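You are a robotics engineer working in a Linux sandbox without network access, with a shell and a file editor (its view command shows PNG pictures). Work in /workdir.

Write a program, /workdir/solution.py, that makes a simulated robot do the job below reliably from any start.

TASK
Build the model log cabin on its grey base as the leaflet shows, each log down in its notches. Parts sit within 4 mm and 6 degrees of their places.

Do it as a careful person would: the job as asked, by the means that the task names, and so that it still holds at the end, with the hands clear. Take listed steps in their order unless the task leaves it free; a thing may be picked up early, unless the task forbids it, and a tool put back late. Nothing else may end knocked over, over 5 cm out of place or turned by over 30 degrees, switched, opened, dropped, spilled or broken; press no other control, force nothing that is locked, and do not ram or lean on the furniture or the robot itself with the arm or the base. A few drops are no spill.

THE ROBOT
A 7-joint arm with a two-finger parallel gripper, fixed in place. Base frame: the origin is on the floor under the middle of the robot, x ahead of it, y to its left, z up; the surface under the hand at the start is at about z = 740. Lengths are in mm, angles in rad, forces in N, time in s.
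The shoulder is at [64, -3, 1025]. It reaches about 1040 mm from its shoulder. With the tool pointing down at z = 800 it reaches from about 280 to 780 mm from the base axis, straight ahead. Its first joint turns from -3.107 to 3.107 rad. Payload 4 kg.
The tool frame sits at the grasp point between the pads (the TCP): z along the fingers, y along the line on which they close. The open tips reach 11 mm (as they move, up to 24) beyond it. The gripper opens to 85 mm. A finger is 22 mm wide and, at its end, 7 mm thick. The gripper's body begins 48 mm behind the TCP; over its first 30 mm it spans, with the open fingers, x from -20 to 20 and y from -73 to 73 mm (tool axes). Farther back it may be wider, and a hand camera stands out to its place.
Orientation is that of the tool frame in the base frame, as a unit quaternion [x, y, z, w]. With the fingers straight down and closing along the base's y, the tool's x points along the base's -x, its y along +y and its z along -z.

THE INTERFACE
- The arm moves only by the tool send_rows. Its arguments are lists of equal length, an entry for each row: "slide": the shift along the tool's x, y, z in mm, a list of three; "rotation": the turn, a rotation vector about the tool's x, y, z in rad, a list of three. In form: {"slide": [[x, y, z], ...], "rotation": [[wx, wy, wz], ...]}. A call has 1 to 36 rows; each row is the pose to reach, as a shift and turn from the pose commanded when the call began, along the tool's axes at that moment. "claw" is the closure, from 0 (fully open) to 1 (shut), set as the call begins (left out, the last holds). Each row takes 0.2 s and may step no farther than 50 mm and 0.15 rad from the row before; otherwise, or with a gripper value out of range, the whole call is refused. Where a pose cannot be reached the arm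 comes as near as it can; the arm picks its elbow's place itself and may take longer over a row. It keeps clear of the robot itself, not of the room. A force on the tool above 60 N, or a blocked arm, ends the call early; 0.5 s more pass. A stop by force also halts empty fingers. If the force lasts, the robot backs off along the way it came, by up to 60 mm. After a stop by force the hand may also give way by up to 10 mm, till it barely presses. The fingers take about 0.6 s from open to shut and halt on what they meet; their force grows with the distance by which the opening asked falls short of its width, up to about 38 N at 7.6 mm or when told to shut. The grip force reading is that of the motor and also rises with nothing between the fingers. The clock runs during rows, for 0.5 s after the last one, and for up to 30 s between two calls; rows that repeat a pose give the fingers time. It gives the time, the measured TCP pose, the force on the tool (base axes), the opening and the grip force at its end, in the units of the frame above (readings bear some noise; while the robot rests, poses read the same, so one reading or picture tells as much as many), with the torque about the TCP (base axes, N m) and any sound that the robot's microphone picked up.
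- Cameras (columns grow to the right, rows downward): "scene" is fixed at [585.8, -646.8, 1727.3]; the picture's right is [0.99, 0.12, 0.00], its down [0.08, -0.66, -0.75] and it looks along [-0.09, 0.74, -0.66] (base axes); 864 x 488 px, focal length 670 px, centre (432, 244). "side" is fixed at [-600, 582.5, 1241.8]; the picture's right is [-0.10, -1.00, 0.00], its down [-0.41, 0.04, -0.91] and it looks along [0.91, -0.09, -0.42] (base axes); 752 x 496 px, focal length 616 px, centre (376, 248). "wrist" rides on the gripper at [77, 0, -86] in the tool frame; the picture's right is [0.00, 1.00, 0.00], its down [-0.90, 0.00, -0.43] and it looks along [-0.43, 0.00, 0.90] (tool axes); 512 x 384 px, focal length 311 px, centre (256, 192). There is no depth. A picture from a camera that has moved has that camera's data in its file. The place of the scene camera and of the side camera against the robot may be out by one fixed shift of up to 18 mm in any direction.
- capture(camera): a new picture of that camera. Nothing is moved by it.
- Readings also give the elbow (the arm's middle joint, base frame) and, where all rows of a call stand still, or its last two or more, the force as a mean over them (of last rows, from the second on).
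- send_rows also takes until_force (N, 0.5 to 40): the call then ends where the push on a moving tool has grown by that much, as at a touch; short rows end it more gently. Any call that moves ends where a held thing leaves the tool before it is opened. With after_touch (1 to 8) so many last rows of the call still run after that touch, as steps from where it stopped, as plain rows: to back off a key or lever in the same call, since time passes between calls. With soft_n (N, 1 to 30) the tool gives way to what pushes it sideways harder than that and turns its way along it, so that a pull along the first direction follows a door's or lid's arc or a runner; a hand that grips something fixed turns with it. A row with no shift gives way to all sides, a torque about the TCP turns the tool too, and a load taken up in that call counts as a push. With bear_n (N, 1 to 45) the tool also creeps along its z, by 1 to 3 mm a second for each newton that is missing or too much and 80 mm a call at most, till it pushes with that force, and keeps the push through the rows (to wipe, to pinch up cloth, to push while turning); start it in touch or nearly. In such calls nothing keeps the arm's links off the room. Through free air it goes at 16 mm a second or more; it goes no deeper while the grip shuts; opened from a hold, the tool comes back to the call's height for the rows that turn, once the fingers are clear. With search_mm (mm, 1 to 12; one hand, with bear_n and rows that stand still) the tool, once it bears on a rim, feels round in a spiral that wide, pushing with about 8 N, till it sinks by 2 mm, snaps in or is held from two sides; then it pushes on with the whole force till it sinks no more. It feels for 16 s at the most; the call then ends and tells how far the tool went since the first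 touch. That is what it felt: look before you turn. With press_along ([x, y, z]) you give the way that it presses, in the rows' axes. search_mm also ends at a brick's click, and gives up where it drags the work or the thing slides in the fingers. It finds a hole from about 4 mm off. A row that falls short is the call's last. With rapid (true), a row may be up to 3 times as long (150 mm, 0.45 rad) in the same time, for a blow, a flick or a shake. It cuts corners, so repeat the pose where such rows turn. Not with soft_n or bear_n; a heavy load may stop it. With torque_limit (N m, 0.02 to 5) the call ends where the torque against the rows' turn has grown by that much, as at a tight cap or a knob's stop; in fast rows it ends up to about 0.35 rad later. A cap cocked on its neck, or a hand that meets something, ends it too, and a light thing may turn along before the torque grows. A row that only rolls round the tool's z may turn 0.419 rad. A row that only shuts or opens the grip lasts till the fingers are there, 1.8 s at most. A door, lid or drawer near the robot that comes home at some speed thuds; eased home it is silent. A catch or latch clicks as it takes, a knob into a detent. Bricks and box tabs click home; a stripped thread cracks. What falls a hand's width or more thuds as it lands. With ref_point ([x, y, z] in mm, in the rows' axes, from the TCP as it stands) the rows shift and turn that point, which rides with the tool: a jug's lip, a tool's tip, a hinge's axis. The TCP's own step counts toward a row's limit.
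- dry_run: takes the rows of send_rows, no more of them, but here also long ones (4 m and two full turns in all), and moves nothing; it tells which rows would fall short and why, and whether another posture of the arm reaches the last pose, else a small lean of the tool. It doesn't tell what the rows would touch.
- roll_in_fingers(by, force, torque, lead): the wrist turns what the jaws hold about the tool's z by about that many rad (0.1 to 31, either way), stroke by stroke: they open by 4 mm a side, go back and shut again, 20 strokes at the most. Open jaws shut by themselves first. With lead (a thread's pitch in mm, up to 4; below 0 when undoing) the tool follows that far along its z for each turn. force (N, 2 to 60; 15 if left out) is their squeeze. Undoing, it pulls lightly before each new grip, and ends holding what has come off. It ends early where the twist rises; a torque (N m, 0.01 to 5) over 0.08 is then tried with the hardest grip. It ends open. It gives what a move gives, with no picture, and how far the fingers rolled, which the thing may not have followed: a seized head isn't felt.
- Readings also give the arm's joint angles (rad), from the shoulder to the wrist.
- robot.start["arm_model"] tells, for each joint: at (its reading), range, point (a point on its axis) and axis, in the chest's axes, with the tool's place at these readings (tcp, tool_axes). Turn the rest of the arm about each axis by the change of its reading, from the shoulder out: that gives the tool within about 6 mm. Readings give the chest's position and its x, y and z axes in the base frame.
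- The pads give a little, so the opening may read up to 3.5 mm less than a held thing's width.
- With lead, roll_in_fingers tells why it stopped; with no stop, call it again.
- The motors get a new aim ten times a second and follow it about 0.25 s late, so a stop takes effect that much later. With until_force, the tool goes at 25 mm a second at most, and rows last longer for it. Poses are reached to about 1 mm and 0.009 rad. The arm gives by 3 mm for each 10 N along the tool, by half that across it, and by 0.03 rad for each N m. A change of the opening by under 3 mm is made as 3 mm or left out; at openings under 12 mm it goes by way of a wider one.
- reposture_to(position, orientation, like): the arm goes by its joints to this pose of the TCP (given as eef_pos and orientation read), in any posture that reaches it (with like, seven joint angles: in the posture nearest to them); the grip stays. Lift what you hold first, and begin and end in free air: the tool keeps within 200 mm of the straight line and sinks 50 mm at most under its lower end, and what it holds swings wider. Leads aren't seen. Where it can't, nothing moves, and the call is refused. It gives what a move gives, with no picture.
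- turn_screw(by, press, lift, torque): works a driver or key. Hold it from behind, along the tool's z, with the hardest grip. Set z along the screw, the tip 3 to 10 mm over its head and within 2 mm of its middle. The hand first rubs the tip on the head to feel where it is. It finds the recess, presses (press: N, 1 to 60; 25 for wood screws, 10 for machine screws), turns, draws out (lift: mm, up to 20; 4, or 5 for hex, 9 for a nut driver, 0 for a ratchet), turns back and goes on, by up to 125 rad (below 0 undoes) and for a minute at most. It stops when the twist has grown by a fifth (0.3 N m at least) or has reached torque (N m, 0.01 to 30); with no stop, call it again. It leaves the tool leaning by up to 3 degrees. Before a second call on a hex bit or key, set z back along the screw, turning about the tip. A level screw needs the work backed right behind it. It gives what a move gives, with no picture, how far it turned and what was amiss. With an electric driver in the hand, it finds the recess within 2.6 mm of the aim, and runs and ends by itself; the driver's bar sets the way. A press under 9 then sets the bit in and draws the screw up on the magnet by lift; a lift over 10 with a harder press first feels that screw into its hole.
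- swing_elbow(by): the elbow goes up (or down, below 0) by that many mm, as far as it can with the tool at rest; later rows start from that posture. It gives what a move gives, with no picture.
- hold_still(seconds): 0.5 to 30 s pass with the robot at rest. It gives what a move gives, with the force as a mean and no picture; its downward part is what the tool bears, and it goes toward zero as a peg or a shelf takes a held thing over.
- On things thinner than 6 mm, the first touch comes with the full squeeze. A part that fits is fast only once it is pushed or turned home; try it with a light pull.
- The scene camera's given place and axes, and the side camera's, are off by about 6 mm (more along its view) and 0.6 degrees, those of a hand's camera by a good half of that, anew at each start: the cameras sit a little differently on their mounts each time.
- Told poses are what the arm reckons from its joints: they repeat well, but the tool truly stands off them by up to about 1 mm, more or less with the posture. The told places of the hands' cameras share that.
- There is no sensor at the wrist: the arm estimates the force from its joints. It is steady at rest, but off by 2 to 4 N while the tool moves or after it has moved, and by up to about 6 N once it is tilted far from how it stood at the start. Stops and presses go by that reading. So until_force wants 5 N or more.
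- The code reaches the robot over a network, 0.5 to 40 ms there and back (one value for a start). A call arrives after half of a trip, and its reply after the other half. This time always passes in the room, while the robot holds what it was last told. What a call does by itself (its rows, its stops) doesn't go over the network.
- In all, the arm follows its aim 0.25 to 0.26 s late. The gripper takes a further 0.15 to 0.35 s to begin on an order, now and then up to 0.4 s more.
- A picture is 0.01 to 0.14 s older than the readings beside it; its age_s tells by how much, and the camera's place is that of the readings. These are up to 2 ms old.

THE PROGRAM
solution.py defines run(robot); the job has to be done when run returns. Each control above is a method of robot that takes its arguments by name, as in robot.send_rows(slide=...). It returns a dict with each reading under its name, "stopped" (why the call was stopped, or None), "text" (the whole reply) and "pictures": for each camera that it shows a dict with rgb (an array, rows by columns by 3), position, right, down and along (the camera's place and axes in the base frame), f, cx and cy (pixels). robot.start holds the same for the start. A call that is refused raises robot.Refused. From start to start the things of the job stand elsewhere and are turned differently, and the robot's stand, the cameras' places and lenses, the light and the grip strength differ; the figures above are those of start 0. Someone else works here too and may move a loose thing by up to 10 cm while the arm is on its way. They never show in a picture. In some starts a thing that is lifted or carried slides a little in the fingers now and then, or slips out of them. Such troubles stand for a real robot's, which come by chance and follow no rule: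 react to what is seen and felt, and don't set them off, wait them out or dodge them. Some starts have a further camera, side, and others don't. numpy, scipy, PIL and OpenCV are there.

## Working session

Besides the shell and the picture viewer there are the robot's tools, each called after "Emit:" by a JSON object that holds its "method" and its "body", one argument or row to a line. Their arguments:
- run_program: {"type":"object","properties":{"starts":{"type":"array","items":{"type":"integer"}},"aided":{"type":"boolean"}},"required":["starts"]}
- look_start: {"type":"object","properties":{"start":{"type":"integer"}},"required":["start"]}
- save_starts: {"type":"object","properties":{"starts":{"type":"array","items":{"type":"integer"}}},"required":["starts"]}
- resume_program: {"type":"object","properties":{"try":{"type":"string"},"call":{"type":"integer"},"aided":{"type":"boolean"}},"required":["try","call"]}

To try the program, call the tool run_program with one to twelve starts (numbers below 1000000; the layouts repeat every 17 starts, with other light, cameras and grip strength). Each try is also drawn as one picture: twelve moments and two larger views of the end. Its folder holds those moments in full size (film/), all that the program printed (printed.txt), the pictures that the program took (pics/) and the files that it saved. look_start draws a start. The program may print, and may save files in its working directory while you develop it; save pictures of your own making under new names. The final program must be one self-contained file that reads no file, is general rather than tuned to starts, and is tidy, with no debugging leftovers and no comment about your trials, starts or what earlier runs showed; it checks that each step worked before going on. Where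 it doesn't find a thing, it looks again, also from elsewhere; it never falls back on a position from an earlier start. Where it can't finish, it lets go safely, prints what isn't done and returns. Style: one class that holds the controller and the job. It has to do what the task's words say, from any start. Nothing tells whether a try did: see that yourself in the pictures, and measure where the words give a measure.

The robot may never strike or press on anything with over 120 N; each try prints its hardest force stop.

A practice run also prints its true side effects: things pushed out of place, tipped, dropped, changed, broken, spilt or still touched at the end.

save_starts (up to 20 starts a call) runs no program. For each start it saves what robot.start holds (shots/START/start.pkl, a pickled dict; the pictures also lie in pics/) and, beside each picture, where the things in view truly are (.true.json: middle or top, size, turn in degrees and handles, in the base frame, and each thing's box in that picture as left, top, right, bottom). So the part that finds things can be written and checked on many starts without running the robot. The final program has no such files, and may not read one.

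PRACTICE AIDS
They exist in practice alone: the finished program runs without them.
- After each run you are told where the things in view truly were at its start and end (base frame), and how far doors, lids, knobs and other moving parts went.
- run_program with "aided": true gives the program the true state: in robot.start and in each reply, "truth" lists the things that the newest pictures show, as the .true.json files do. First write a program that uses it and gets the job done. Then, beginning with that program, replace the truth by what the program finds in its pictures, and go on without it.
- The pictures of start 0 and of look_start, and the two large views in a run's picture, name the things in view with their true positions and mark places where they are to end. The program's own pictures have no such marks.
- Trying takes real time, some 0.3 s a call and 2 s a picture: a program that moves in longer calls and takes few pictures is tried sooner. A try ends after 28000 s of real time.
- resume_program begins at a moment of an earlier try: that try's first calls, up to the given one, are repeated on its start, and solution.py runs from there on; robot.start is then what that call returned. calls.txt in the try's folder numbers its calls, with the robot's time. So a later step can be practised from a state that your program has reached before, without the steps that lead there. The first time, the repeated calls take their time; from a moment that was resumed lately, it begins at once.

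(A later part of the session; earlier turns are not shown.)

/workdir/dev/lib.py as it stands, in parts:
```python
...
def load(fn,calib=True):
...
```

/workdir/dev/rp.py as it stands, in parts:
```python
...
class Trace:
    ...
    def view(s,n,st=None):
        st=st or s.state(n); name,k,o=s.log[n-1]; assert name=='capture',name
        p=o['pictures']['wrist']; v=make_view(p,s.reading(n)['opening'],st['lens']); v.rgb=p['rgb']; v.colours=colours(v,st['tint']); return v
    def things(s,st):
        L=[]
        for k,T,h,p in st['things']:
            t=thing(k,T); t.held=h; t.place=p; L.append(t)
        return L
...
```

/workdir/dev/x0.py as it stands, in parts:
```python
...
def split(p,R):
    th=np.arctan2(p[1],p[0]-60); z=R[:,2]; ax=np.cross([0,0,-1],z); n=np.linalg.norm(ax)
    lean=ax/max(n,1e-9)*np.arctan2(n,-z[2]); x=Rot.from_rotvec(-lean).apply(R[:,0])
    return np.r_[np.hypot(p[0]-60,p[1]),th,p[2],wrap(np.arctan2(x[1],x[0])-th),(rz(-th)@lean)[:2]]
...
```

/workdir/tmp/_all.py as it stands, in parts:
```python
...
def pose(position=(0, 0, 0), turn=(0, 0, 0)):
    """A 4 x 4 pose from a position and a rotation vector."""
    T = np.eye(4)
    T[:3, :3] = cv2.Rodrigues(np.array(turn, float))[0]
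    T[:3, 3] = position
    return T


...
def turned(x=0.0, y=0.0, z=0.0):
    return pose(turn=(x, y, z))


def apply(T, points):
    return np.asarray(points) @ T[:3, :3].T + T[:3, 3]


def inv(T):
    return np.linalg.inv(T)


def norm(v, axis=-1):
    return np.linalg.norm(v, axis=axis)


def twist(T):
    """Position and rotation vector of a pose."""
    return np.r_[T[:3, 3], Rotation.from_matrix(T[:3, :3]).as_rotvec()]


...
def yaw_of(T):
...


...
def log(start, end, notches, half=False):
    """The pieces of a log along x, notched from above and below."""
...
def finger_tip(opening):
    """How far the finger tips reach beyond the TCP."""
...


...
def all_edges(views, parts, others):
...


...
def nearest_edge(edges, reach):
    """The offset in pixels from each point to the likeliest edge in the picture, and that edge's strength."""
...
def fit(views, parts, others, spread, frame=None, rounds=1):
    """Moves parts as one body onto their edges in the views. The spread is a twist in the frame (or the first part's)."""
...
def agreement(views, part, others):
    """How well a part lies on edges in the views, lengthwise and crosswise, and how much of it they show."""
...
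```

View /workdir/tmp/o.png

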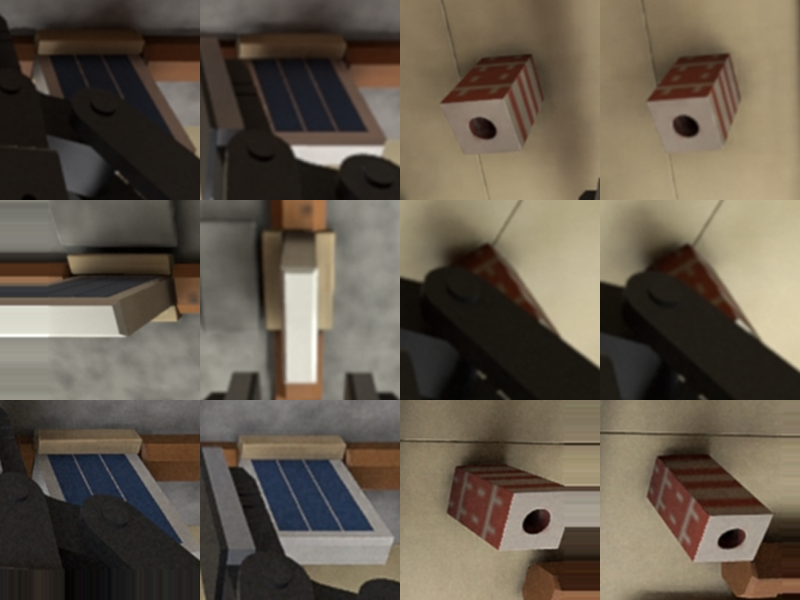

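```bash
cd /workdir/dev && cat > t10.py <<'E'
from rp import *
from multiprocessing import Pool
def tally(views,parts,others):
    h=n=0
    for e in all_edges(views,parts,others):
        o,p=nearest_edge(e,2); h+=(p*np.exp(-.5*(o/.9)**2)).sum(); n+=len(o)
    return h,n
def do(run):
    t=Trace(run); R=[]; ref=None; lastk=None
    for i,st in enumerate(t.states):
        tag=st['tag'].strip()
        if tag=='grip': ref=None
        if tag!='alt': continue
        first=ref is None
        if first: ref=st['seat']
        n=st['n']; v=t.view(n,st); L=t.things(st); part=[x for x in L if x.held][0]; others=[x for x in L if not x.held]
        tool=v.hand.T; frame=tool@pose((0,0,finger_tip(st['opening'])-8)); res=[]
        sx=1+5*abs(tool[2,0])
        for spread,rounds in (((0.8,0.5,0.3,0.015,0.004,0.005),0),((sx,0.6,6,0.04,0.07,0.01),2)):
            part.T=tool@ref; fit([v],[part],others,np.array(spread),frame,rounds); res.append((tally([v],[part],others),agreement([v],part,others)[0],part.T))
        o=t.log[n-1][2]; tr=[x for x in o.get('truth',[]) if x['name'].endswith(part.kind)]
        err=[np.full(3,np.nan)]*3
        if tr:
            x=min(tr,key=lambda x:norm(np.array(x['centre'])-part.T[:3,3])); err=[apply(turned(z=-yaw_of(T)),T[:3,3]-x['centre']) for T in (tool@ref,res[0][2],res[1][2])]
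        d=twist(inv(res[0][2])@res[1][2])*[1,1,1,57,57,57]
        (h0,n0),(h1,n1)=res[0][0],res[1][0]
        R.append((run,n,part.kind,first,h0,n0,h1,n1,res[0][1],res[1][1],d,err))
        if h1-.25*n1>h0-.25*n0+.2*n0 and norm(d[:3])>2.5: ref=inv(tool)@res[1][2]
    return R
if __name__=='__main__':
    runs=[r.split('/')[-1] for r in sorted(glob.glob('/workdir/runs/00[89]*'))]
    R=sum(Pool(2).map(do,runs),[]); pickle.dump(R,open('/workdir/tmp/t10.pkl','wb')); print(len(R))
E
OMP_NUM_THREADS=1 python t10.py && python - <<'E'
import pickle,numpy as np
np.set_printoptions(suppress=True,precision=1,linewidth=170)
R=pickle.load(open('/workdir/tmp/t10.pkl','rb'))
for k in sorted({r[2] for r in R}):
    S=[r for r in R if r[2]==k]; a=np.array([(r[4]/max(r[5],1),r[5],(r[6]-.25*r[7]-r[4]+.25*r[5])/max(r[5],1),r[8]) for r in S])
    E=np.array([r[11] for r in S]); ok=np.abs(E[:,0]).max(1)<2.5
    print(k,len(S),'hit%',np.percentile(a[:,0]*100,[2,10,50]),'n',np.percentile(a[:,1],[2,50]),'gain%',np.percentile(a[:,2]*100,[50,90,98]),'agr',np.percentile(a[:,3]*100,[2,10,50]))
    if ok.any(): print('   ref',E[ok,0].mean(0),E[ok,0].std(0),'narrow',E[ok,1].mean(0),E[ok,1].std(0),'wide',E[ok,2].mean(0),E[ok,2].std(0))
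for r in R:
    g=(r[6]-.25*r[7]-r[4]+.25*r[5])/max(r[5],1)
    if g>.15 or np.abs(r[11][0]).max()>2.5: print(r[0][2:],r[1],r[2],int(r[3]),f'{r[4]:.0f}/{r[5]} {r[6]:.0f}/{r[7]} g{g:.2f} a{r[8]:.2f},{r[9]:.2f}',r[10],r[11][0])
E
```

```text
996
beam 25 hit% [40.5 42.  51.9] n [108. 124.] gain% [ 4.3  7.2 14.2] agr [23.9 25.3 44.4]
chimney 28 hit% [16.5 17.5 25.5] n [20.5 23. ] gain% [31.8 42.9 53.1] agr [17.3 18.  27.2]
cross log 208 hit% [38.9 44.4 52.2] n [106. 126.] gain% [ 4.7 12.2 20.4] agr [26.7 31.9 41.8]
   ref [ 0.1 -0.2 -0.7] [0.9 0.7 0.6] narrow [ 0.1 -0.1 -0.7] [0.9 0.7 0.7] wide [ 0.  -0.1 -0.1] [0.9 0.7 0.9]
door 67 hit% [29.4 37.  53.4] n [37.6 44. ] gain% [ 7.3 14.6 23.4] agr [24.1 28.4 46.2]
   ref [-0.5 -0.1 -0.8] [0.7 0.8 0.7] narrow [-0.5 -0.1 -0.8] [0.8 0.8 0.7] wide [-0.5 -0.2 -0. ] [0.9 0.8 1. ]
gable 66 hit% [17.2 25.9 34.1] n [88. 96.] gain% [11.1 20.  23.2] agr [12.5 21.4 29.8]
long log 147 hit% [20.9 41.2 55.3] n [114. 130.] gain% [ 3.  15.1 33.5] agr [23.1 28.9 39.6]
   ref [-0.6 -0.1 -0.3] [0.9 0.6 0.8] narrow [-0.6 -0.1 -0.3] [0.9 0.7 0.8] wide [-0.8 -0.1 -0. ] [1.1 0.7 1.3]
roof 57 hit% [20.1 26.4 65.5] n [142.2 214. ] gain% [ 0.6 38.7 51.6] agr [19.6 24.1 64.1]
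short log 398 hit% [17.4 22.9 36.3] n [53. 77.] gain% [ 4.2 12.6 19. ] agr [14.  20.4 32.7]
   ref [ 0.  -0.4 -0.7] [0.8 0.9 0.7] narrow [ 0.1 -0.4 -0.6] [0.7 0.9 0.7] wide [ 0.3 -0.3 -0.6] [0.8 1.  1.4]
8_start0 274 gable 1 38/100 62/104 g0.23 a0.26,0.63 [ 0.5 -0.3 -0.4 -1.3 -1.9 -0.2] [nan nan nan]
8_start2 81 cross log 1 54/130 76/130 g0.17 a0.31,0.58 [ 0.1 -0.1  0.8  1.2  0.5 -0.1] [ 0.8  1.  -0.8]
8_start2 85 cross log 0 41/131 71/131 g0.23 a0.33,0.53 [ 0.1 -0.3  0.9  1.1  0.6 -0. ] [ 0.1  1.5 -1.3]
8_start2 96 short log 1 8/70 39/71 g0.45 a0.11,0.57 [ 1.4  0.5  0.8 -1.6  2.4  0.2] [-0.3 -1.8 -0.6]
8_start2 98 short log 0 16/67 40/68 g0.35 a0.22,0.56 [ 1.1  0.4 -0.1 -0.8  3.1  0.4] [ 0.6 -0.  -0.2]
8_start2 100 short log 0 14/61 37/64 g0.36 a0.22,0.57 [ 0.9  0.5  0.2 -1.1  3.3  0.4] [ 0.6  0.5 -0.3]
8_start2 130 long log 0 46/128 79/128 g0.26 a0.36,0.59 [-0.9  0.1  1.2 -1.8  0.1  0.1] [ 0.9 -0.2 -0.3]
8_start2 171 short log 1 34/83 49/83 g0.18 a0.23,0.56 [0.4 0.1 1.6 0.1 1.8 0.1] [-0.6 -1.7 -0.9]
8_start2 175 short log 0 31/80 44/79 g0.16 a0.27,0.53 [-0.   0.1  1.3 -0.1  0.6  0.1] [ 1.2 -0.2 -1.8]
8_start2 203 long log 0 46/128 76/128 g0.23 a0.41,0.53 [ 0.   0.2  0.6 -1.3  0.7  0.1] [ 0.   0.4 -0. ]
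8_start2 205 long log 0 46/128 71/127 g0.20 a0.42,0.56 [ 0.1  0.2  1.  -1.7  0.1 -0. ] [ 0.5  0.2 -0.6]
8_start2 213 long log 0 53/128 75/127 g0.17 a0.44,0.59 [ 0.1  0.1  1.2 -1.6  0.1 -0. ] [ 0.3 -0.   0. ]
8_start2 215 long log 0 58/128 78/127 g0.16 a0.46,0.61 [ 0.1  0.   1.1 -1.6  0.2 -0. ] [ 0.3 -0.6 -0.9]
8_start2 267 cross log 0 37/131 73/122 g0.30 a0.32,0.55 [-0.7 -0.3  1.6  1.5 -0.3  0.2] [-0.2  1.5 -0.9]
8_start2 269 cross log 0 39/131 69/126 g0.24 a0.31,0.51 [ 0.4 -0.3  1.5  1.4  0.7  0.1] [ 0.4  1.9 -1.5]
8_start2 297 long log 0 37/125 74/124 g0.30 a0.31,0.51 [-0.5  0.4  0.7 -0.8  0.6  0.1] [ 1.2 -0.8 -0.3]
8_start2 299 long log 0 45/126 71/123 g0.21 a0.35,0.56 [-0.4  0.2  1.2 -1.3 -0.1 -0.1] [ 1.3 -0.1 -0.3]
8_start2 359 roof 0 85/170 113/171 g0.16 a0.51,0.61 [ 0.8 -0.1  0.9 -0.1 -0.3  0.1] [nan nan nan]
8_start2 377 roof 0 49/214 172/248 g0.54 a0.19,0.67 [ 2.6 -0.7 -1.  -0.3 -2.7  0.1] [nan nan nan]
8_start2 382 roof 0 62/248 139/201 g0.36 a0.23,0.67 [ 2.4  0.2 -1.   0.  -2.8 -0.1] [nan nan nan]
8_start2 387 roof 0 55/201 143/209 g0.43 a0.23,0.66 [ 2.7  0.1 -1.   0.1 -2.7 -0.1] [nan nan nan]
8_start2 411 roof 0 48/215 166/244 g0.52 a0.22,0.66 [ 2.4 -0.3  0.5  0.  -3.   0.1] [nan nan nan]
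8_start2 416 roof 0 56/244 138/201 g0.38 a0.21,0.67 [ 2.6  0.1 -1.2  0.1 -2.9  0. ] [nan nan nan]
8_start2 421 roof 0 60/201 143/211 g0.40 a0.29,0.66 [ 2.8  0.1 -1.4  0.  -3.  -0. ] [nan nan nan]
8_start2 440 roof 0 124/218 161/237 g0.15 a0.57,0.66 [ 0.   0.4  1.4  0.5 -0.1  0. ] [nan nan nan]
8_start2 468 chimney 1 4/23 16/21 g0.52 a0.18,0.77 [-0.1  0.4  1.6  0.4  0.4 -0. ] [nan nan nan]
8_start2 470 chimney 0 5/23 12/21 g0.33 a0.18,0.55 [-0.   0.2  2.2  0.4  0.   0. ] [nan nan nan]
8_start2 472 chimney 0 4/23 11/22 g0.30 a0.19,0.43 [ 0.  -0.1  1.3 -1.2  0.1  0. ] [nan nan nan]
8_start3 96 short log 1 29/70 41/64 g0.19 a0.26,0.67 [ 1.2  0.1  1.2  0.3 -2.1  0.1] [-1.  -0.9 -0.9]
8_start3 111 short log 1 37/81 54/86 g0.19 a0.49,0.62 [-0.6  0.   0.8  1.6 -2.5  0.2] [ 0.6  0.5 -0.7]
8_start3 113 short log 0 31/81 45/82 g0.17 a0.44,0.54 [ 0.3 -0.2  0.5  1.2 -0.2  0.1] [ 0.5  0.2 -0.7]
8_start3 115 short log 0 30/81 49/86 g0.22 a0.43,0.58 [-0.4 -0.1  1.2  1.4 -2.6  0.2] [ 0.5 -0.5  0.2]
8_start3 176 cross log 0 60/135 83/134 g0.17 a0.35,0.60 [ 0.3 -0.1  0.7 -1.2  0.1 -0.1] [-0.1  1.  -0. ]
8_start3 178 cross log 0 53/136 81/136 g0.21 a0.36,0.59 [ 0.3  0.2  0.3 -1.1 -0.2 -0.1] [-0.1  1.3 -0.4]
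8_start3 193 short log 0 34/76 47/78 g0.16 a0.36,0.61 [0.1 0.1 1.3 0.5 1.8 0.3] [-1.3 -0.3  0.2]
8_start3 206 short log 0 27/80 42/80 g0.18 a0.28,0.52 [-0.3 -0.1  1.5  0.6  1.   0. ] [ 0.8 -0.2 -0.2]
8_start3 208 short log 0 31/80 43/80 g0.15 a0.30,0.53 [-0.2 -0.   1.6  0.6  1.  -0. ] [ 0.8 -0.1 -0.4]
8_start3 253 cross log 0 60/134 80/133 g0.15 a0.45,0.55 [ 0.  -0.1  0.3  1.2  0.2 -0.1] [ 0.6 -1.2 -0.2]
8_start3 326 beam 0 54/115 78/132 g0.18 a0.52,0.69 [-0.  -0.   2.4 -0.9  0.7  0. ] [nan nan nan]
8_start3 339 roof 1 31/157 109/151 g0.51 a0.25,0.68 [-0.1  4.3  1.   3.4 -0.1  1. ] [nan nan nan]
8_start3 369 chimney 1 7/21 18/21 g0.55 a0.33,0.87 [-0.4 -0.1  0.6 -0.3  0.4 -0. ] [nan nan nan]
9_start0 313 gable 1 33/92 57/102 g0.23 a0.20,0.60 [ 0.5 -0.2  0.9 -1.4 -0.8 -0.2] [nan nan nan]
9_start1 311 gable 1 38/102 55/104 g0.16 a0.32,0.59 [-0.2 -0.1  0.9 -0.9 -0.7 -0.1] [nan nan nan]
9_start1 315 gable 0 28/102 46/106 g0.17 a0.27,0.50 [-0.2 -0.7  1.3 -1.8 -0.7 -0.2] [nan nan nan]
9_start1 319 gable 0 33/102 50/105 g0.16 a0.29,0.55 [-0.3 -0.5  1.6 -1.7 -0.9 -0.1] [nan nan nan]
9_start1 329 gable 0 17/102 37/104 g0.19 a0.12,0.32 [ 1.5 -0.4 -1.1 -0.  -2.2  0.2] [nan nan nan]
9_start1 331 gable 0 22/102 37/91 g0.17 a0.17,0.42 [ 2.  -0.6 -0.9 -1.6 -3.  -0.1] [nan nan nan]
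9_start1 333 gable 0 18/102 38/89 g0.23 a0.12,0.38 [ 2.9 -0.3 -2.6  0.6 -3.8  0.3] [nan nan nan]
9_start1 379 chimney 1 5/23 12/21 g0.35 a0.19,0.60 [-0.2  0.   1.7  0.1  0.6  0. ] [nan nan nan]
9_start1 381 chimney 0 5/23 15/21 g0.43 a0.21,0.71 [-0.6  0.1  0.6  0.1  0.3 -0. ] [nan nan nan]
9_start1 383 chimney 0 4/23 13/21 g0.43 a0.17,0.60 [-0.5  0.   0.8 -0.   0.3 -0. ] [nan nan nan]
9_start1 385 chimney 0 6/23 12/21 g0.28 a0.29,0.47 [-0.4 -0.   0.7 -0.1  0.  -0. ] [nan nan nan]
9_start1 387 chimney 0 4/23 14/21 g0.43 a0.20,0.64 [-0.5 -0.   0.6  0.   0.3 -0. ] [nan nan nan]
9_start1 389 chimney 0 6/23 13/21 g0.31 a0.26,0.55 [-0.3  0.   0.9  0.2  0.1  0. ] [nan nan nan]
9_start1 391 chimney 0 4/23 13/21 g0.39 a0.18,0.55 [-0.5  0.   0.7  0.   0.2 -0. ] [nan nan nan]
9_start1 393 chimney 0 8/23 12/21 g0.22 a0.38,0.55 [-0.   0.   0.7  0.1 -0.2 -0. ] [nan nan nan]
9_start1 395 chimney 0 4/23 12/21 g0.39 a0.18,0.50 [-0.6 -0.   0.6 -0.1  0.3 -0. ] [nan nan nan]
9_start1 397 chimney 0 5/23 12/21 g0.31 a0.26,0.48 [-0.3 -0.1  0.8 -0.3  0.1 -0. ] [nan nan nan]
9_start1 399 chimney 0 5/23 13/21 g0.39 a0.20,0.61 [-0.5 -0.1  0.7 -0.   0.2 -0. ] [nan nan nan]
9_start1 401 chimney 0 9/23 14/21 g0.25 a0.42,0.65 [-0.1  0.   0.7  0.1 -0.1  0. ] [nan nan nan]
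9_start1 403 chimney 0 5/23 14/21 g0.41 a0.20,0.65 [-0.4  0.   0.8  0.2  0.2  0. ] [nan nan nan]
9_start1 405 chimney 0 6/23 12/21 g0.28 a0.30,0.50 [-0.1  0.   0.7  0.1 -0.1  0. ] [nan nan nan]
9_start1 407 chimney 0 5/23 13/21 g0.38 a0.21,0.61 [-0.4  0.   0.8  0.2  0.2 -0. ] [nan nan nan]
9_start1 409 chimney 0 8/23 15/23 g0.28 a0.41,0.62 [-0.1  0.   0.6  0.1 -1.5 -0. ] [nan nan nan]
9_start10 53 door 0 22/44 27/44 g0.10 a0.24,0.59 [-0.3 -0.  -5.   0.1  0.4  0. ] [ 0.4 -0.4  6.4]
9_start10 55 door 0 17/44 24/44 g0.15 a0.28,0.59 [-0.2 -0.  -5.3  0.1  0.5  0. ] [-0.2 -0.8  6.3]
9_start10 57 door 0 19/44 20/37 g0.07 a0.36,0.58 [-0.3 -0.1 -4.7  0.1  3.3  0. ] [-0.3 -0.4  6. ]
9_start10 197 short log 0 20/81 35/79 g0.18 a0.21,0.41 [-0.3  0.2  5.3 -0.7  1.2 -0.1] [ 0.7  0.5 -4.5]
9_start10 199 short log 0 18/81 40/83 g0.26 a0.18,0.46 [ 0.1  0.1  4.  -0.6 -0.5 -0.1] [ 0.9  1.5 -4. ]
9_start10 281 long log 0 33/157 95/163 g0.38 a0.20,0.55 [ 0.3 -0.1 -7.9  0.6 -3.2  0.2] [ 0.3 -0.5  8.6]
9_start10 295 gable 1 43/101 63/104 g0.19 a0.34,0.64 [ 0.4 -0.2  0.5 -1.3 -1.5 -0.2] [nan nan nan]
9_start10 297 gable 0 32/101 49/102 g0.16 a0.27,0.51 [-0.1  0.2  1.9  1.4 -0.5  0.3] [nan nan nan]
9_start10 299 gable 0 36/102 52/102 g0.16 a0.30,0.56 [ 0.1  0.2  1.8  1.4 -0.6  0.3] [nan nan nan]
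9_start10 301 gable 0 33/103 52/105 g0.18 a0.29,0.53 [-0.6  0.2  2.3  1.3 -0.5  0.3] [nan nan nan]
9_start10 303 gable 0 34/102 49/102 g0.15 a0.31,0.51 [-0.2  0.1  2.   1.3 -0.5  0.2] [nan nan nan]
9_start10 305 gable 0 32/99 51/104 g0.18 a0.27,0.51 [-0.7  0.1  2.4  1.3 -0.4  0.2] [nan nan nan]
9_start10 315 gable 1 35/91 58/106 g0.21 a0.23,0.57 [-0.3 -0.2  0.9 -1.8  1.4  0.2] [nan nan nan]
9_start10 317 gable 0 30/91 49/100 g0.18 a0.30,0.52 [-0.2 -0.2  1.9 -1.6  0.6  0.2] [nan nan nan]
9_start10 319 gable 0 28/93 47/100 g0.18 a0.30,0.52 [-0.1 -0.2  2.  -1.6  0.6  0.2] [nan nan nan]
9_start10 321 gable 0 28/91 50/101 g0.21 a0.26,0.51 [ 0.6 -0.2  2.5 -1.7  0.5  0.2] [nan nan nan]
9_start10 347 roof 1 70/144 99/144 g0.20 a0.47,0.62 [ 0.2 -0.4  1.3 -0.3 -0.1 -0.1] [nan nan nan]
9_start10 349 roof 0 74/142 106/144 g0.22 a0.50,0.64 [ 0.3 -0.3  1.1 -0.3 -0.1 -0.1] [nan nan nan]
9_start10 351 roof 0 74/142 104/144 g0.21 a0.50,0.66 [ 0.3 -0.3  1.1 -0.3 -0.2 -0.1] [nan nan nan]
9_start10 353 roof 0 77/144 106/144 g0.20 a0.52,0.67 [ 0.1 -0.3  1.1 -0.3 -0.1 -0.1] [nan nan nan]
9_start10 379 chimney 1 8/23 15/21 g0.34 a0.30,0.76 [-0.   0.1  0.9  0.1  0.1 -0. ] [nan nan nan]
9_start10 381 chimney 0 10/23 16/21 g0.28 a0.46,0.79 [-0.   0.   0.8  0.1  0.1 -0. ] [nan nan nan]
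9_start10 383 chimney 0 10/23 16/21 g0.29 a0.40,0.76 [-0.   0.1  1.   0.1  0.1 -0. ] [nan nan nan]
9_start10 385 chimney 0 7/20 13/18 g0.32 a0.31,0.72 [-0.1  0.2  0.9 -0.2  0.3 -0. ] [nan nan nan]
9_start4 85 cross log 0 68/130 80/130 g0.09 a0.40,0.57 [-0.3  0.   1.  -0.1 -0.8  0. ] [ 2.6  0.4 -0.3]
9_start5 53 door 0 11/39 21/42 g0.24 a0.25,0.56 [ 0.1 -0.3  1.4  0.1 -1.3  0.1] [-0.4 -1.4 -0. ]
9_start5 55 door 0 17/44 26/46 g0.21 a0.36,0.59 [-0.5 -0.3  2.2 -0.1 -1.   0.1] [-0.7 -1.2  0.3]
9_start5 57 door 0 12/39 21/44 g0.21 a0.28,0.55 [ 0.1 -0.2  1.5  0.2 -1.4  0.1] [-0.9 -0.9 -0.1]
9_start5 59 door 0 13/41 25/46 g0.25 a0.28,0.57 [-0.2 -0.3  1.7  0.  -1.1  0.1] [-0.5 -0.6 -0.3]
9_start5 61 door 0 13/39 21/41 g0.21 a0.28,0.54 [-0.1 -0.3  1.5  0.1 -1.1  0.1] [-0.5 -0.7 -0.4]
9_start5 65 door 0 17/39 24/43 g0.16 a0.35,0.59 [-0.1 -0.1  1.6  0.2 -1.2  0.1] [-0.4 -1.   0.1]
9_start5 216 short log 1 26/79 39/79 g0.16 a0.35,0.51 [ 0.1  0.1 -1.1 -0.5  0.7  0.2] [ 0.6 -0.7  0.4]
9_start5 224 short log 0 21/80 35/80 g0.18 a0.29,0.45 [ 0.   0.3  0.1 -0.7 -2.3 -0. ] [-0.2  1.   0.1]
9_start5 226 short log 0 21/77 34/79 g0.17 a0.32,0.44 [ 0.3  0.2  1.1 -1.   0.1  0. ] [0.  1.1 0.2]
9_start5 236 short log 1 19/70 30/67 g0.17 a0.17,0.50 [-1.9  0.1  1.  -0.1 -0.   0.1] [ 0.7 -0.9 -1.7]
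9_start5 240 short log 0 11/70 20/61 g0.15 a0.12,0.34 [ 0.5 -0.   1.8 -0.2 -1.   0.1] [ 0.5 -1.  -0.9]
9_start5 242 short log 0 14/71 23/64 g0.16 a0.19,0.38 [-0.2  0.1  1.8 -0.4 -0.7  0.3] [-0.  -1.2 -1.5]
9_start5 248 short log 0 13/70 22/63 g0.16 a0.13,0.39 [-0.9  0.1  1.3 -0.3 -0.8  0.3] [-0.2 -1.3 -0.9]
9_start5 250 short log 0 12/68 26/62 g0.22 a0.12,0.47 [ 0.7  0.   1.9 -0.6 -1.1  0.5] [ 0.2 -1.  -0.7]
9_start5 265 long log 0 24/121 61/109 g0.33 a0.22,0.56 [-0.6 -0.4  2.2  0.4 -1.2  0.2] [-0.8 -0.7  0.2]
9_start5 271 long log 0 31/120 63/109 g0.29 a0.25,0.57 [-0.6 -0.3  2.3  0.1 -1.5  0.2] [-1.1 -1.   0.3]
9_start5 275 long log 0 29/120 62/109 g0.30 a0.26,0.58 [-0.6 -0.3  2.4  0.2 -1.6  0.3] [-0.6 -0.9  0.3]
9_start5 333 long log 1 46/114 63/112 g0.16 a0.53,0.59 [ 0.1 -0.2  1.1  1.9 -0.4 -0.2] [ 0.4 -0.6 -0.5]
9_start5 335 long log 0 28/114 58/105 g0.28 a0.34,0.55 [-0.2 -0.3  1.9  1.4 -0.  -0.2] [ 0.5 -1.   0.1]
9_start5 337 long log 0 21/112 65/110 g0.40 a0.29,0.56 [ 0.7 -0.4  2.8  1.7 -0.6 -0.2] [-0.2 -0.4  0.2]
9_start5 339 long log 0 64/110 63/110 g-0.01 a0.54,0.54 [-0.  -0.  -0.4 -0.   0.5 -0.1] [ 1.1 -1.6  2.8]
9_start5 351 gable 0 24/96 41/97 g0.18 a0.21,0.50 [ 0.1 -0.   1.7  1.2 -0.5  0.3] [nan nan nan]
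9_start5 353 gable 0 16/96 42/99 g0.27 a0.13,0.49 [-0.4 -0.1  1.9  1.3 -0.5  0.4] [nan nan nan]
9_start5 355 gable 0 23/96 41/97 g0.19 a0.22,0.51 [ 0.1 -0.3  1.7  0.8 -0.5  0.4] [nan nan nan]
9_start5 367 gable 0 29/96 47/96 g0.18 a0.30,0.52 [-0.6 -0.2  4.6 -1.7  4.2  0.5] [nan nan nan]
9_start5 371 gable 0 24/96 46/98 g0.22 a0.16,0.52 [-1.3 -0.1  1.4 -1.3  4.4  0.4] [nan nan nan]
9_start5 397 roof 1 33/169 107/170 g0.44 a0.18,0.55 [ 0.4  5.1 -0.2  4.3  0.  -0. ] [nan nan nan]
9_start5 434 chimney 0 9/21 12/21 g0.17 a0.43,0.57 [ 0.   0.   0.7 -0.2  0.2 -0. ] [nan nan nan]
9_start5 436 chimney 0 8/21 13/21 g0.24 a0.42,0.56 [-0.   0.1  0.7  1.   0.2  0. ] [nan nan nan]
9_start7 135 short log 1 26/53 35/55 g0.17 a0.45,0.70 [ 0.9 -0.  -1.5  0.3  1.  -0.1] [-2.1  0.3 -1.5]
9_start7 167 cross log 1 45/126 87/131 g0.32 a0.27,0.55 [-0.2  0.1 -3.5 -0.8  0.1  0.1] [-0.5 -0.6  1.1]
9_start7 217 short log 0 34/67 34/62 g0.02 a0.52,0.58 [ 0.2  0.1 -1.8 -0.   1.  -0. ] [ 1.2 -0.4 -2.6]
9_start7 219 short log 0 36/67 35/65 g-0.01 a0.55,0.56 [ 0.3  0.1 -1.8  0.   0.8  0. ] [ 1.4 -0.1 -2.7]
9_start7 231 long log 1 18/134 92/151 g0.52 a0.08,0.52 [ -0.7  -0.1 -13.4  -0.8  -0.1   0.1] [-0.9 -0.9 12.2]
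9_start7 310 long log 0 63/136 77/126 g0.12 a0.31,0.61 [-1.2 -0.1 -0.1 -0.7 -2.8  0.1] [-1.5  0.3 -2.5]
9_start9 268 short log 0 21/74 20/77 g-0.02 a0.27,0.24 [ 1.1  0.1 -2.  -0.2 -0.1 -0.1] [-1.9 -1.4 -3.4]
9_start9 270 short log 0 21/75 22/79 g0.00 a0.26,0.25 [ 1.1  0.2 -4.3 -0.1  2.3 -0. ] [-1.3 -1.5 -3.6]
9_start9 272 short log 0 17/75 22/77 g0.05 a0.17,0.25 [ 0.9  0.1  0.  -0.4  0.4 -0.1] [-0.8 -1.3 -4.6]
9_start9 274 short log 0 18/75 24/76 g0.07 a0.17,0.22 [ 0.3  0.1  1.8 -0.2  0.2 -0.1] [-1.7 -1.9 -4.7]
9_start9 276 short log 0 19/75 25/77 g0.08 a0.16,0.31 [ 0.6  0.1  0.  -0.6  1.5 -0.1] [-1.3 -1.1 -5.3]
9_start9 278 short log 0 19/76 26/76 g0.08 a0.16,0.32 [ 0.6  0.  -0.3 -0.4  1.3 -0. ] [-1.3 -1.  -5.9]
9_start9 280 short log 0 20/75 27/78 g0.07 a0.16,0.31 [ 0.6  0.1 -0.  -0.5  1.6 -0.1] [-1.2 -1.4 -6.1]
9_start9 282 short log 0 20/76 28/79 g0.09 a0.20,0.34 [ 0.8  0.  -0.  -0.6  1.  -0.1] [-1.2 -1.5 -6.1]
9_start9 284 short log 0 19/75 28/79 g0.10 a0.17,0.30 [ 0.7 -0.   2.3 -0.4  3.5  0. ] [-1.1 -1.2 -6. ]
9_start9 286 short log 0 20/76 25/82 g0.04 a0.16,0.24 [ 0.8 -0.1  0.9 -0.2  3.   0. ] [-1.  -1.1 -5.5]
9_start9 288 short log 0 22/76 25/79 g0.04 a0.20,0.25 [ 0.2  0.  -0.  -0.5  1.1 -0.1] [-1.7 -1.3 -5.5]
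9_start9 290 short log 0 23/76 25/76 g0.03 a0.27,0.31 [-0.   0.1 -0.3 -0.4  0.6 -0. ] [-1.3 -1.1 -6.2]
9_start9 292 short log 0 24/75 25/75 g0.02 a0.28,0.31 [ 0.1 -0.  -0.2 -0.5  0.7 -0.1] [-1.2 -0.7 -5.7]
9_start9 294 short log 0 23/76 27/78 g0.04 a0.26,0.29 [ 0.2 -0.   2.1 -0.1  2.8  0. ] [-1.  -1.7 -5.8]
9_start9 296 short log 0 24/76 27/76 g0.05 a0.28,0.31 [ 0.1  0.1  2.1 -0.1  2.6  0. ] [-1.2 -1.5 -5.8]
9_start9 298 short log 0 22/74 25/75 g0.04 a0.26,0.29 [ 0.1  0.1  0.4 -0.2  0.8 -0. ] [-1.3 -1.7 -6.4]
9_start9 300 short log 0 22/75 27/75 g0.06 a0.23,0.32 [ 0.5  0.1  0.5 -0.4  0.5 -0.1] [-1.7 -1.7 -5.8]
9_start9 302 short log 0 21/76 24/78 g0.04 a0.22,0.25 [ 0.3  0.   1.4 -0.3  2.3  0. ] [-1.5 -0.7 -6. ]
9_start9 304 short log 0 22/76 25/82 g0.03 a0.23,0.25 [ 0.4 -0.   1.8 -0.2  2.8  0. ] [-1.  -0.9 -5.7]
9_start9 306 short log 0 21/75 26/77 g0.07 a0.24,0.28 [ 0.2 -0.   2.6 -0.4  2.6  0. ] [-2.  -1.2 -6.6]
9_start9 308 short log 0 20/75 22/75 g0.03 a0.23,0.23 [ 0.1  0.   1.4 -0.3  1.7  0. ] [-1.2 -1.5 -5.8]
9_start9 310 short log 0 22/79 26/83 g0.04 a0.25,0.30 [ 0.5 -0.   0.9  0.4  2.5  0.1] [-2.5  1.2 -6.6]
9_start9 312 short log 0 22/79 25/82 g0.02 a0.26,0.26 [0.2 0.  2.  0.2 2.9 0.1] [-2.4  0.9 -6.7]
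9_start9 314 short log 0 21/79 25/83 g0.04 a0.24,0.28 [ 0.4 -0.1  1.6  0.1  3.4  0.1] [-1.9  1.1 -6.7]
9_start9 328 short log 0 14/75 28/82 g0.15 a0.14,0.37 [ 1.8  0.2 -7.  -0.2  2.6 -0. ] [-1.1 -1.2 -0.4]
9_start9 330 short log 0 21/75 22/76 g0.01 a0.23,0.27 [ 0.6  0.   0.2  0.   0.1 -0. ] [-0.8 -0.6 -3.8]
9_start9 332 short log 0 20/75 23/74 g0.05 a0.19,0.30 [ 0.5  0.2 -0.7 -0.5  0.5 -0.1] [-0.6 -1.4 -4. ]
9_start9 334 short log 0 20/75 25/75 g0.07 a0.26,0.28 [-0.2  0.2  3.  -0.7  0.7  0. ] [-1.  -1.1 -7. ]
9_start9 336 short log 0 20/75 27/74 g0.09 a0.26,0.30 [-0.   0.2  2.5 -0.7  2.   0.1] [-0.8 -1.3 -7.2]
9_start9 338 short log 0 17/73 27/75 g0.14 a0.21,0.31 [ 0.1  0.3  2.9 -0.5  1.8  0.1] [-1.5 -0.7 -6.8]
9_start9 340 short log 0 20/76 24/75 g0.06 a0.25,0.25 [-0.1  0.3  3.  -0.8  0.8  0. ] [-1.6 -1.6 -6.7]
9_start9 342 short log 0 18/73 25/76 g0.09 a0.24,0.27 [-0.   0.2  3.  -0.7  0.8 -0. ] [-1.3 -1.5 -6.8]
9_start9 344 short log 0 19/77 27/76 g0.11 a0.23,0.29 [ 0.   0.3  3.1 -0.5  2.2  0. ] [-1.9 -1.3 -7.3]
9_start9 346 short log 0 19/77 27/76 g0.11 a0.23,0.30 [-0.   0.3  3.3 -0.6  0.7  0. ] [-1.1 -0.8 -6.7]
9_start9 348 short log 0 21/80 26/79 g0.07 a0.24,0.28 [ 0.   0.3  2.6 -0.6  2.   0.1] [-1.2 -1.4 -7.1]
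9_start9 350 short log 0 21/76 27/76 g0.09 a0.24,0.29 [ 0.   0.1  2.4 -0.8  2.   0. ] [-1.4 -1.4 -6.8]
9_start9 352 short log 0 20/77 28/75 g0.10 a0.25,0.32 [ 0.   0.2  3.4 -0.6  0.4  0. ] [-1.2 -1.  -7.4]
9_start9 354 short log 0 18/73 25/76 g0.09 a0.23,0.29 [-0.1  0.2  3.3 -0.6  0.5  0. ] [-1.7 -1.2 -6.9]
9_start9 356 short log 0 20/76 31/79 g0.13 a0.25,0.35 [-0.   0.3  3.6 -0.4  3.   0.1] [-1.6 -1.  -6.6]
9_start9 358 short log 0 19/73 30/79 g0.12 a0.25,0.34 [-0.   0.3  3.6 -0.4  3.   0.1] [-1.7 -1.1 -6.9]
9_start9 360 short log 0 19/76 26/75 g0.09 a0.23,0.28 [-0.1  0.2  3.  -0.7  0.8  0. ] [-2.  -1.  -7.3]
9_start9 362 short log 0 18/73 24/75 g0.07 a0.23,0.25 [-0.2  0.2  3.  -0.7  0.8  0. ] [-1.3 -1.7 -7.1]
9_start9 364 short log 0 17/80 27/79 g0.13 a0.18,0.28 [ 0.2  0.3  3.  -0.7  2.   0.1] [-1.6 -1.6 -6.9]
9_start9 366 short log 0 19/80 29/79 g0.12 a0.22,0.30 [ 0.   0.3  2.9 -0.6  2.3  0.1] [-1.2 -0.7 -6.7]
9_start9 368 short log 0 19/75 25/74 g0.09 a0.25,0.29 [-0.2  0.2  3.1 -0.6  0.5  0.1] [-1.3 -1.6 -6.9]
9_start9 370 short log 0 19/74 26/74 g0.09 a0.24,0.29 [-0.1  0.1  3.2 -0.7  0.5  0. ] [-1.5 -1.3 -6.8]
9_start9 372 short log 0 25/80 29/78 g0.06 a0.28,0.35 [ 0.2  0.2  3.  -0.2  1.9 -0.1] [-1.7  1.3 -7.7]
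9_start9 374 short log 0 23/80 27/78 g0.06 a0.25,0.32 [ 0.1  0.2  2.9 -0.1  2.  -0. ] [-2.3  1.6 -7.4]
9_start9 376 short log 0 22/80 26/78 g0.06 a0.23,0.30 [ 0.1  0.2  2.9 -0.1  1.9 -0.1] [-2.1  0.8 -7.8]
9_start9 392 short log 0 20/74 22/75 g0.03 a0.23,0.27 [ 0.1  0.   1.1 -0.   0.4 -0. ] [-0.1 -0.6 -4.6]
9_start9 394 short log 0 21/75 25/75 g0.04 a0.24,0.28 [ 0.2  0.   1.4 -0.2  0.5 -0.1] [-0.7 -1.3 -5.1]
9_start9 396 short log 0 24/76 31/79 g0.08 a0.30,0.36 [ 0.8  0.1  3.2 -0.5  4.  -0. ] [-0.1 -0.8 -5.2]
9_start9 398 short log 0 27/77 29/76 g0.03 a0.33,0.34 [ 0.3  0.1  1.6 -0.5  1.4 -0.1] [ 0.4 -1.8 -5.8]
9_start9 400 short log 0 27/74 30/75 g0.04 a0.34,0.37 [ 0.6 -0.1  2.6 -0.4  2.8 -0. ] [-0.  -1.1 -5.3]
9_start9 402 short log 0 24/75 26/78 g0.02 a0.32,0.28 [ 0.8  0.1  1.9 -0.4  2.2 -0. ] [ 0.  -1.  -5.3]
9_start9 404 short log 0 22/76 26/82 g0.03 a0.27,0.26 [ 1.5  0.   2.9 -0.6  2.8 -0.1] [ 0.3 -0.7 -5.5]
9_start9 406 short log 0 24/77 28/76 g0.05 a0.31,0.33 [ 0.4  0.1  2.4 -0.4  2.4 -0. ] [-0.6 -1.2 -5.5]
9_start9 408 short log 0 13/77 31/78 g0.23 a0.16,0.37 [ 0.3  0.2  4.5 -0.5 -0.   0. ] [-1.  -1.5 -7.5]
9_start9 410 short log 0 31/78 32/78 g0.01 a0.36,0.37 [ 0.2 -0.   0.4  0.  -0.1 -0. ] [-0.5 -1.2 -3.5]
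9_start9 412 short log 0 31/78 31/79 g0.00 a0.36,0.39 [ 0.2 -0.   1.3  0.1  0.5  0. ] [-0.8 -1.1 -2.9]
9_start9 414 short log 0 32/78 33/78 g0.02 a0.38,0.40 [ 0.2 -0.   0.5 -0.  -0.2 -0. ] [-0.4 -1.1 -3.1]
9_start9 416 short log 0 32/78 33/78 g0.02 a0.38,0.40 [ 0.2 -0.   0.6 -0.  -0.2 -0. ] [-0.6 -1.4 -2.8]
9_start9 418 short log 0 31/81 32/79 g0.02 a0.32,0.39 [ 0.2 -0.1  1.2 -0.   0.5 -0. ] [-0.4 -1.3 -2.6]
9_start9 420 short log 0 32/81 32/79 g0.00 a0.34,0.40 [0.1 0.  1.1 0.1 0.7 0. ] [-0.3 -0.9 -3. ]
9_start9 422 short log 0 32/78 32/78 g-0.00 a0.37,0.37 [ 0.2 -0.   0.3 -0.  -0.2 -0. ] [-0.4 -1.3 -3.5]
9_start9 424 short log 0 31/78 31/78 g0.00 a0.36,0.37 [ 0.2 -0.   0.2 -0.  -0.3 -0. ] [-0.8 -1.2 -2.8]
9_start9 426 short log 0 34/81 33/79 g-0.01 a0.35,0.40 [ 0.2 -0.1  1.2  0.   0.6 -0. ] [-0.7 -0.7 -3.2]
9_start9 428 short log 0 30/81 31/80 g0.02 a0.31,0.38 [ 0.2 -0.   1.2  0.1  0.4 -0. ] [-0.4 -1.1 -2.9]
9_start9 430 short log 0 32/78 35/80 g0.04 a0.37,0.40 [ 0.2 -0.   0.4  0.1 -0.4 -0. ] [-0.5 -1.7 -3.7]
9_start9 432 short log 0 33/76 36/79 g0.04 a0.40,0.43 [ 0.2 -0.   0.3  0.1 -0.5 -0. ] [-0.1 -1.1 -3.1]
9_start9 434 short log 0 35/81 36/81 g0.01 a0.41,0.46 [ 0.3  0.1  1.1  0.2 -0.  -0. ] [-1.7  1.6 -3. ]
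9_start9 436 short log 0 32/81 33/81 g0.02 a0.38,0.43 [ 0.4  0.1  1.2  0.2 -0.1 -0. ] [-0.9  1.5 -3. ]
9_start9 438 short log 0 33/81 35/82 g0.02 a0.39,0.44 [ 0.4  0.   1.2  0.2 -0.2 -0.1] [-1.   1.9 -3.8]
9_start9 454 short log 0 21/76 21/76 g-0.01 a0.26,0.23 [ 0.8  0.2 -2.1 -0.3  1.6 -0. ] [-0.5 -1.6 -3.5]
9_start9 456 short log 0 23/76 24/74 g0.02 a0.27,0.29 [ 0.1  0.2  0.4 -0.4  0.8 -0. ] [-0.1 -1.1 -2.7]
9_start9 458 short log 0 22/80 25/79 g0.04 a0.25,0.27 [ 0.3  0.1  1.4 -0.5  0.7 -0. ] [-0.1 -1.9 -3.3]
9_start9 460 short log 0 24/77 23/76 g-0.01 a0.27,0.25 [ 0.3  0.1  0.3 -0.3  1.3 -0. ] [-0.1 -1.3 -2.5]
9_start9 462 short log 0 22/77 30/82 g0.09 a0.25,0.34 [ 2.   0.   0.7 -0.5  2.1 -0.1] [ 0.  -0.8 -3.7]
9_start9 464 short log 0 24/76 23/75 g-0.01 a0.28,0.24 [ 0.4  0.1 -0.6 -0.3  1.  -0. ] [ 0.3 -1.2 -3.4]
9_start9 466 short log 0 22/76 21/76 g-0.02 a0.24,0.20 [ 0.4  0.  -0.3  0.   0.6  0. ] [-0.4 -1.8 -3.7]
9_start9 468 short log 0 23/77 27/79 g0.04 a0.25,0.26 [ 1.1  0.1 -0.3 -0.3  2.8 -0. ] [ 0.1 -1.4 -3.8]
9_start9 470 short log 0 25/78 30/79 g0.06 a0.27,0.33 [ 1.5 -0.   0.  -0.5  2.5 -0.1] [-0.1 -1.3 -3. ]
9_start9 472 short log 0 20/76 25/78 g0.05 a0.18,0.28 [ 0.7  0.  -0.3 -0.1  1.  -0. ] [ 0.4 -1.1 -3.1]
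9_start9 474 short log 0 23/77 25/76 g0.03 a0.24,0.28 [ 0.4  0.1  1.2 -0.2  0.6 -0. ] [-0.4 -0.6 -3. ]
9_start9 476 short log 0 21/76 21/75 g0.01 a0.24,0.25 [ 0.3  0.1  0.8 -0.1  0.5  0. ] [-0.3 -1.5 -3.1]
9_start9 478 short log 0 20/76 25/76 g0.06 a0.22,0.29 [ 0.9  0.2 -1.9 -0.3  2.  -0.1] [-0.4 -0.9 -4. ]
9_start9 480 short log 0 20/77 27/82 g0.08 a0.22,0.31 [ 1.1  0.1 -1.  -0.4  2.8 -0.1] [-0.3 -1.1 -3.7]
9_start9 482 short log 0 24/78 26/79 g0.01 a0.27,0.28 [ 0.1  0.1  0.1 -0.4  0.7 -0. ] [-0.3 -0.8 -2.7]
9_start9 484 short log 0 21/75 23/78 g0.02 a0.23,0.21 [ 1.   0.1  0.3 -0.3  2.3 -0.1] [-0.6 -1.2 -3.6]
9_start9 486 short log 0 22/76 25/78 g0.03 a0.25,0.24 [ 1.1  0.  -0.2 -0.6  2.6 -0.1] [-0.2 -1.3 -3. ]
9_start9 488 short log 0 23/80 27/79 g0.05 a0.25,0.31 [ 0.6  0.1  2.1 -0.4  0.9 -0.1] [-0.2 -0.6 -3.1]
9_start9 490 short log 0 21/80 26/79 g0.06 a0.24,0.29 [ 0.5  0.1  2.  -0.3  0.8 -0. ] [ 0.3 -1.1 -2.8]
9_start9 492 short log 0 22/76 25/78 g0.04 a0.25,0.30 [ 1.2  0.1 -0.5 -0.3  1.9 -0.1] [-0.2 -1.7 -3.1]
9_start9 494 short log 0 20/76 25/78 g0.07 a0.24,0.31 [ 1.   0.1 -1.5 -0.4  2.  -0.1] [-0.4 -1.7 -3.2]
9_start9 496 short log 0 21/81 21/80 g0.00 a0.24,0.23 [-0.   0.  -0.1  0.1  0.8  0.1] [-1.4  1.2 -3.6]
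9_start9 498 short log 0 22/81 23/79 g0.01 a0.24,0.26 [ 0.4  0.2  1.4 -0.   0.7  0.2] [-1.3  1.3 -3. ]
9_start9 500 short log 0 23/81 23/80 g0.01 a0.26,0.25 [ 0.5  0.1  1.6 -0.   1.5  0.2] [-1.1  1.4 -3.3]
9_start9 556 short log 0 26/78 30/79 g0.05 a0.30,0.35 [ 0.3 -0.   1.4 -0.2  0.2  0. ] [-0.  -1.1 -4.4]
9_start9 558 short log 0 31/83 35/82 g0.05 a0.35,0.47 [ 0.5  0.1  1.9  0.   1.8 -0. ] [-1.2  1.  -3.7]
9_start9 560 short log 0 28/83 32/82 g0.06 a0.33,0.43 [ 0.6  0.1  2.2 -0.2  1.6 -0.1] [-1.   1.4 -3.5]
9_start9 562 short log 0 29/83 33/82 g0.05 a0.33,0.43 [ 0.6  0.1  2.2 -0.2  1.6 -0.1] [-0.8  1.3 -4.4]
9_start9 578 short log 0 18/78 18/78 g0.01 a0.22,0.21 [ 0.6  0.2 -0.3 -0.3  0.9 -0. ] [-0.3 -0.8 -2.7]
9_start9 582 short log 0 20/74 22/79 g0.00 a0.24,0.23 [ 0.9 -0.  -1.6  0.1  1.1 -0. ] [-0.6 -1.7 -2.9]
9_start9 584 short log 0 21/75 26/79 g0.05 a0.27,0.31 [ 1.8  0.2 -2.2 -0.2  1.2 -0.1] [-0.2 -0.9 -3.2]
9_start9 586 short log 0 22/74 29/80 g0.08 a0.26,0.37 [ 2.1  0.1 -1.7 -0.3  0.2 -0.1] [-0.2 -0.9 -3.5]
9_start9 588 short log 0 22/74 28/79 g0.06 a0.28,0.33 [ 1.4 -0.1 -2.4 -0.2  1.9 -0.1] [-0.9 -1.1 -3.6]
9_start9 590 short log 0 20/75 26/79 g0.07 a0.27,0.31 [ 1.3  0.1 -0.7 -0.2  2.7 -0. ] [-0.3 -1.  -4.2]
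9_start9 592 short log 0 20/74 30/79 g0.12 a0.24,0.35 [ 1.   0.   0.4 -0.4  3.1 -0. ] [-0.8 -1.  -4.1]
9_start9 594 short log 0 19/77 27/79 g0.10 a0.22,0.28 [ 1.4  0.1  1.3 -0.5  3.3 -0.1] [-0.8 -0.7 -4.1]
9_start9 596 short log 0 20/75 27/82 g0.07 a0.23,0.29 [ 1.4  0.   1.1 -0.3  1.6 -0.1] [-0.6 -1.1 -5. ]
9_start9 598 short log 0 21/74 30/82 g0.10 a0.25,0.32 [ 1.7  0.1  1.6 -0.2  2.2 -0. ] [-0.1 -1.6 -4.4]
9_start9 600 short log 0 20/74 28/79 g0.10 a0.24,0.32 [ 1.   0.1  0.5 -0.3  2.9 -0. ] [-1.  -1.3 -4.6]
9_start9 602 short log 0 21/76 27/79 g0.07 a0.23,0.31 [ 0.9  0.   0.4 -0.5  3.  -0.1] [-1.  -1.3 -5.3]
9_start9 604 short log 0 20/79 23/79 g0.03 a0.24,0.26 [ 0.2  0.1  0.5 -0.2  0.5 -0. ] [-0.6 -0.8 -4.1]
9_start9 606 short log 0 22/76 28/82 g0.06 a0.28,0.30 [ 1.4  0.1  0.7 -0.3  1.5 -0. ] [-0.8 -1.4 -4.1]
9_start9 608 short log 0 21/78 27/79 g0.07 a0.26,0.31 [ 0.5  0.1  0.1 -0.4  2.9 -0.1] [-0.7 -1.7 -4.2]
9_start9 610 short log 0 21/78 26/78 g0.07 a0.26,0.31 [ 1.   0.1 -1.1 -0.6  1.6 -0.1] [-0.3 -1.2 -4.3]
9_start9 612 short log 0 21/82 24/82 g0.04 a0.23,0.23 [ 0.6  0.   1.7 -0.4  0.4 -0.1] [-0.4 -1.2 -4.1]
9_start9 614 short log 0 19/79 22/82 g0.03 a0.22,0.22 [ 0.6  0.   1.4 -0.1  1.  -0. ] [-0.5 -0.9 -3.9]
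9_start9 616 short log 0 19/75 25/78 g0.08 a0.22,0.31 [ 1.1  0.2 -1.4 -0.5  0.6 -0.1] [-0.6 -1.7 -4.1]
9_start9 618 short log 0 20/74 25/77 g0.07 a0.23,0.31 [ 1.2  0.  -0.4 -0.4  1.2 -0.1] [-0.5 -1.2 -4.3]
9_start9 620 short log 0 19/79 21/83 g0.02 a0.22,0.23 [ 0.3 -0.   1.   0.4  1.8  0.2] [-0.9  0.8 -4.5]
9_start9 622 short log 0 20/79 22/83 g0.02 a0.24,0.25 [ 0.3 -0.   1.1  0.3  1.3  0.1] [-0.8  1.  -4.7]
9_start9 624 short log 0 19/78 22/83 g0.02 a0.23,0.24 [ 0.2 -0.   0.4  0.4  0.9  0.2] [-1.   1.6 -4.3]
9_start9 640 short log 0 13/78 20/80 g0.08 a0.14,0.25 [ 2.6  0.2 -0.8 -0.6  0.9  0. ] [-1.8 -0.6 -7.5]
9_start9 642 short log 0 11/74 24/80 g0.15 a0.13,0.31 [ 3.   0.2  0.3 -0.9  0.4 -0.1] [-1.6 -1.5 -7.2]
9_start9 644 short log 0 12/74 20/77 g0.09 a0.16,0.25 [ 1.4  0.2  1.9 -0.8 -0.5 -0.1] [-1.7 -1.  -7.5]
9_start9 646 short log 0 12/78 14/77 g0.02 a0.13,0.15 [ 0.2  0.2  0.3 -0.4  0.2  0. ] [-1.8 -1.3 -8. ]
9_start9 648 short log 0 14/78 19/80 g0.05 a0.20,0.23 [ 1.7  0.  -0.7 -0.4  2.1 -0. ] [-2.1 -1.9 -7.8]
9_start9 650 short log 0 15/78 18/78 g0.04 a0.21,0.24 [ 1.4  0.  -1.1 -0.5  1.   0. ] [-2.  -1.8 -8. ]
9_start9 652 short log 0 17/78 18/78 g0.02 a0.23,0.23 [ 1.3  0.1  0.  -0.5  1.2 -0.1] [-2.  -0.6 -7.9]
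9_start9 654 short log 0 17/79 18/79 g0.01 a0.23,0.19 [ 1.1  0.   0.5 -0.7  0.5 -0.2] [-1.4 -1.6 -8.6]
9_start9 656 short log 0 15/78 15/79 g0.00 a0.20,0.21 [ 1.8  0.  -0.6 -0.2 -0.6  0. ] [-2.1 -1.7 -8. ]
9_start9 658 short log 0 16/79 15/79 g-0.01 a0.23,0.18 [ 0.9  0.1 -0.2 -0.4  0.   0.1] [-1.9 -1.6 -8. ]
9_start9 660 short log 0 15/79 17/79 g0.03 a0.21,0.23 [ 1.3 -0.   1.3 -0.2 -0.6 -0. ] [-1.8 -1.3 -7.7]
9_start9 662 short log 0 17/78 20/78 g0.04 a0.24,0.27 [ 1.3  0.2 -1.1 -0.7 -0.  -0.1] [-1.1 -1.  -8.1]
9_start9 664 short log 0 16/78 22/80 g0.07 a0.22,0.27 [ 1.7  0.1 -0.2 -1.   2.8 -0.2] [-1.3 -1.  -8.1]
9_start9 666 short log 0 17/78 22/79 g0.06 a0.22,0.27 [ 0.4  0.1  1.6 -0.6  0.1 -0.1] [-2.  -1.7 -8. ]
9_start9 668 short log 0 16/79 20/79 g0.05 a0.22,0.27 [ 1.4  0.  -1.1 -0.5  0.1 -0.1] [-2.3 -1.4 -8.8]
9_start9 670 short log 0 15/77 21/78 g0.07 a0.21,0.27 [ 1.5  0.1 -0.5 -0.7  2.4 -0.1] [-1.8 -0.8 -8. ]
9_start9 672 short log 0 16/75 20/78 g0.04 a0.22,0.27 [ 1.5  0.1 -1.5 -0.6  2.1  0. ] [-2.1 -0.8 -9. ]
9_start9 674 short log 0 14/75 18/78 g0.04 a0.20,0.21 [ 0.3  0.1  1.8 -0.6 -0.2 -0.1] [-2.5 -1.  -8.7]
9_start9 676 short log 0 13/75 16/79 g0.03 a0.18,0.21 [ 0.3  0.   1.8 -0.3 -0.4 -0. ] [-2.2 -1.1 -8.3]
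9_start9 678 short log 0 14/74 23/79 g0.11 a0.20,0.30 [ 1.9  0.1 -0.1 -0.8  2.7 -0.2] [-2.1 -1.  -8.7]
9_start9 680 short log 0 13/74 21/77 g0.09 a0.20,0.26 [ 0.3  0.2  1.7 -0.8  0.2 -0.1] [-1.9 -1.1 -8.5]
```

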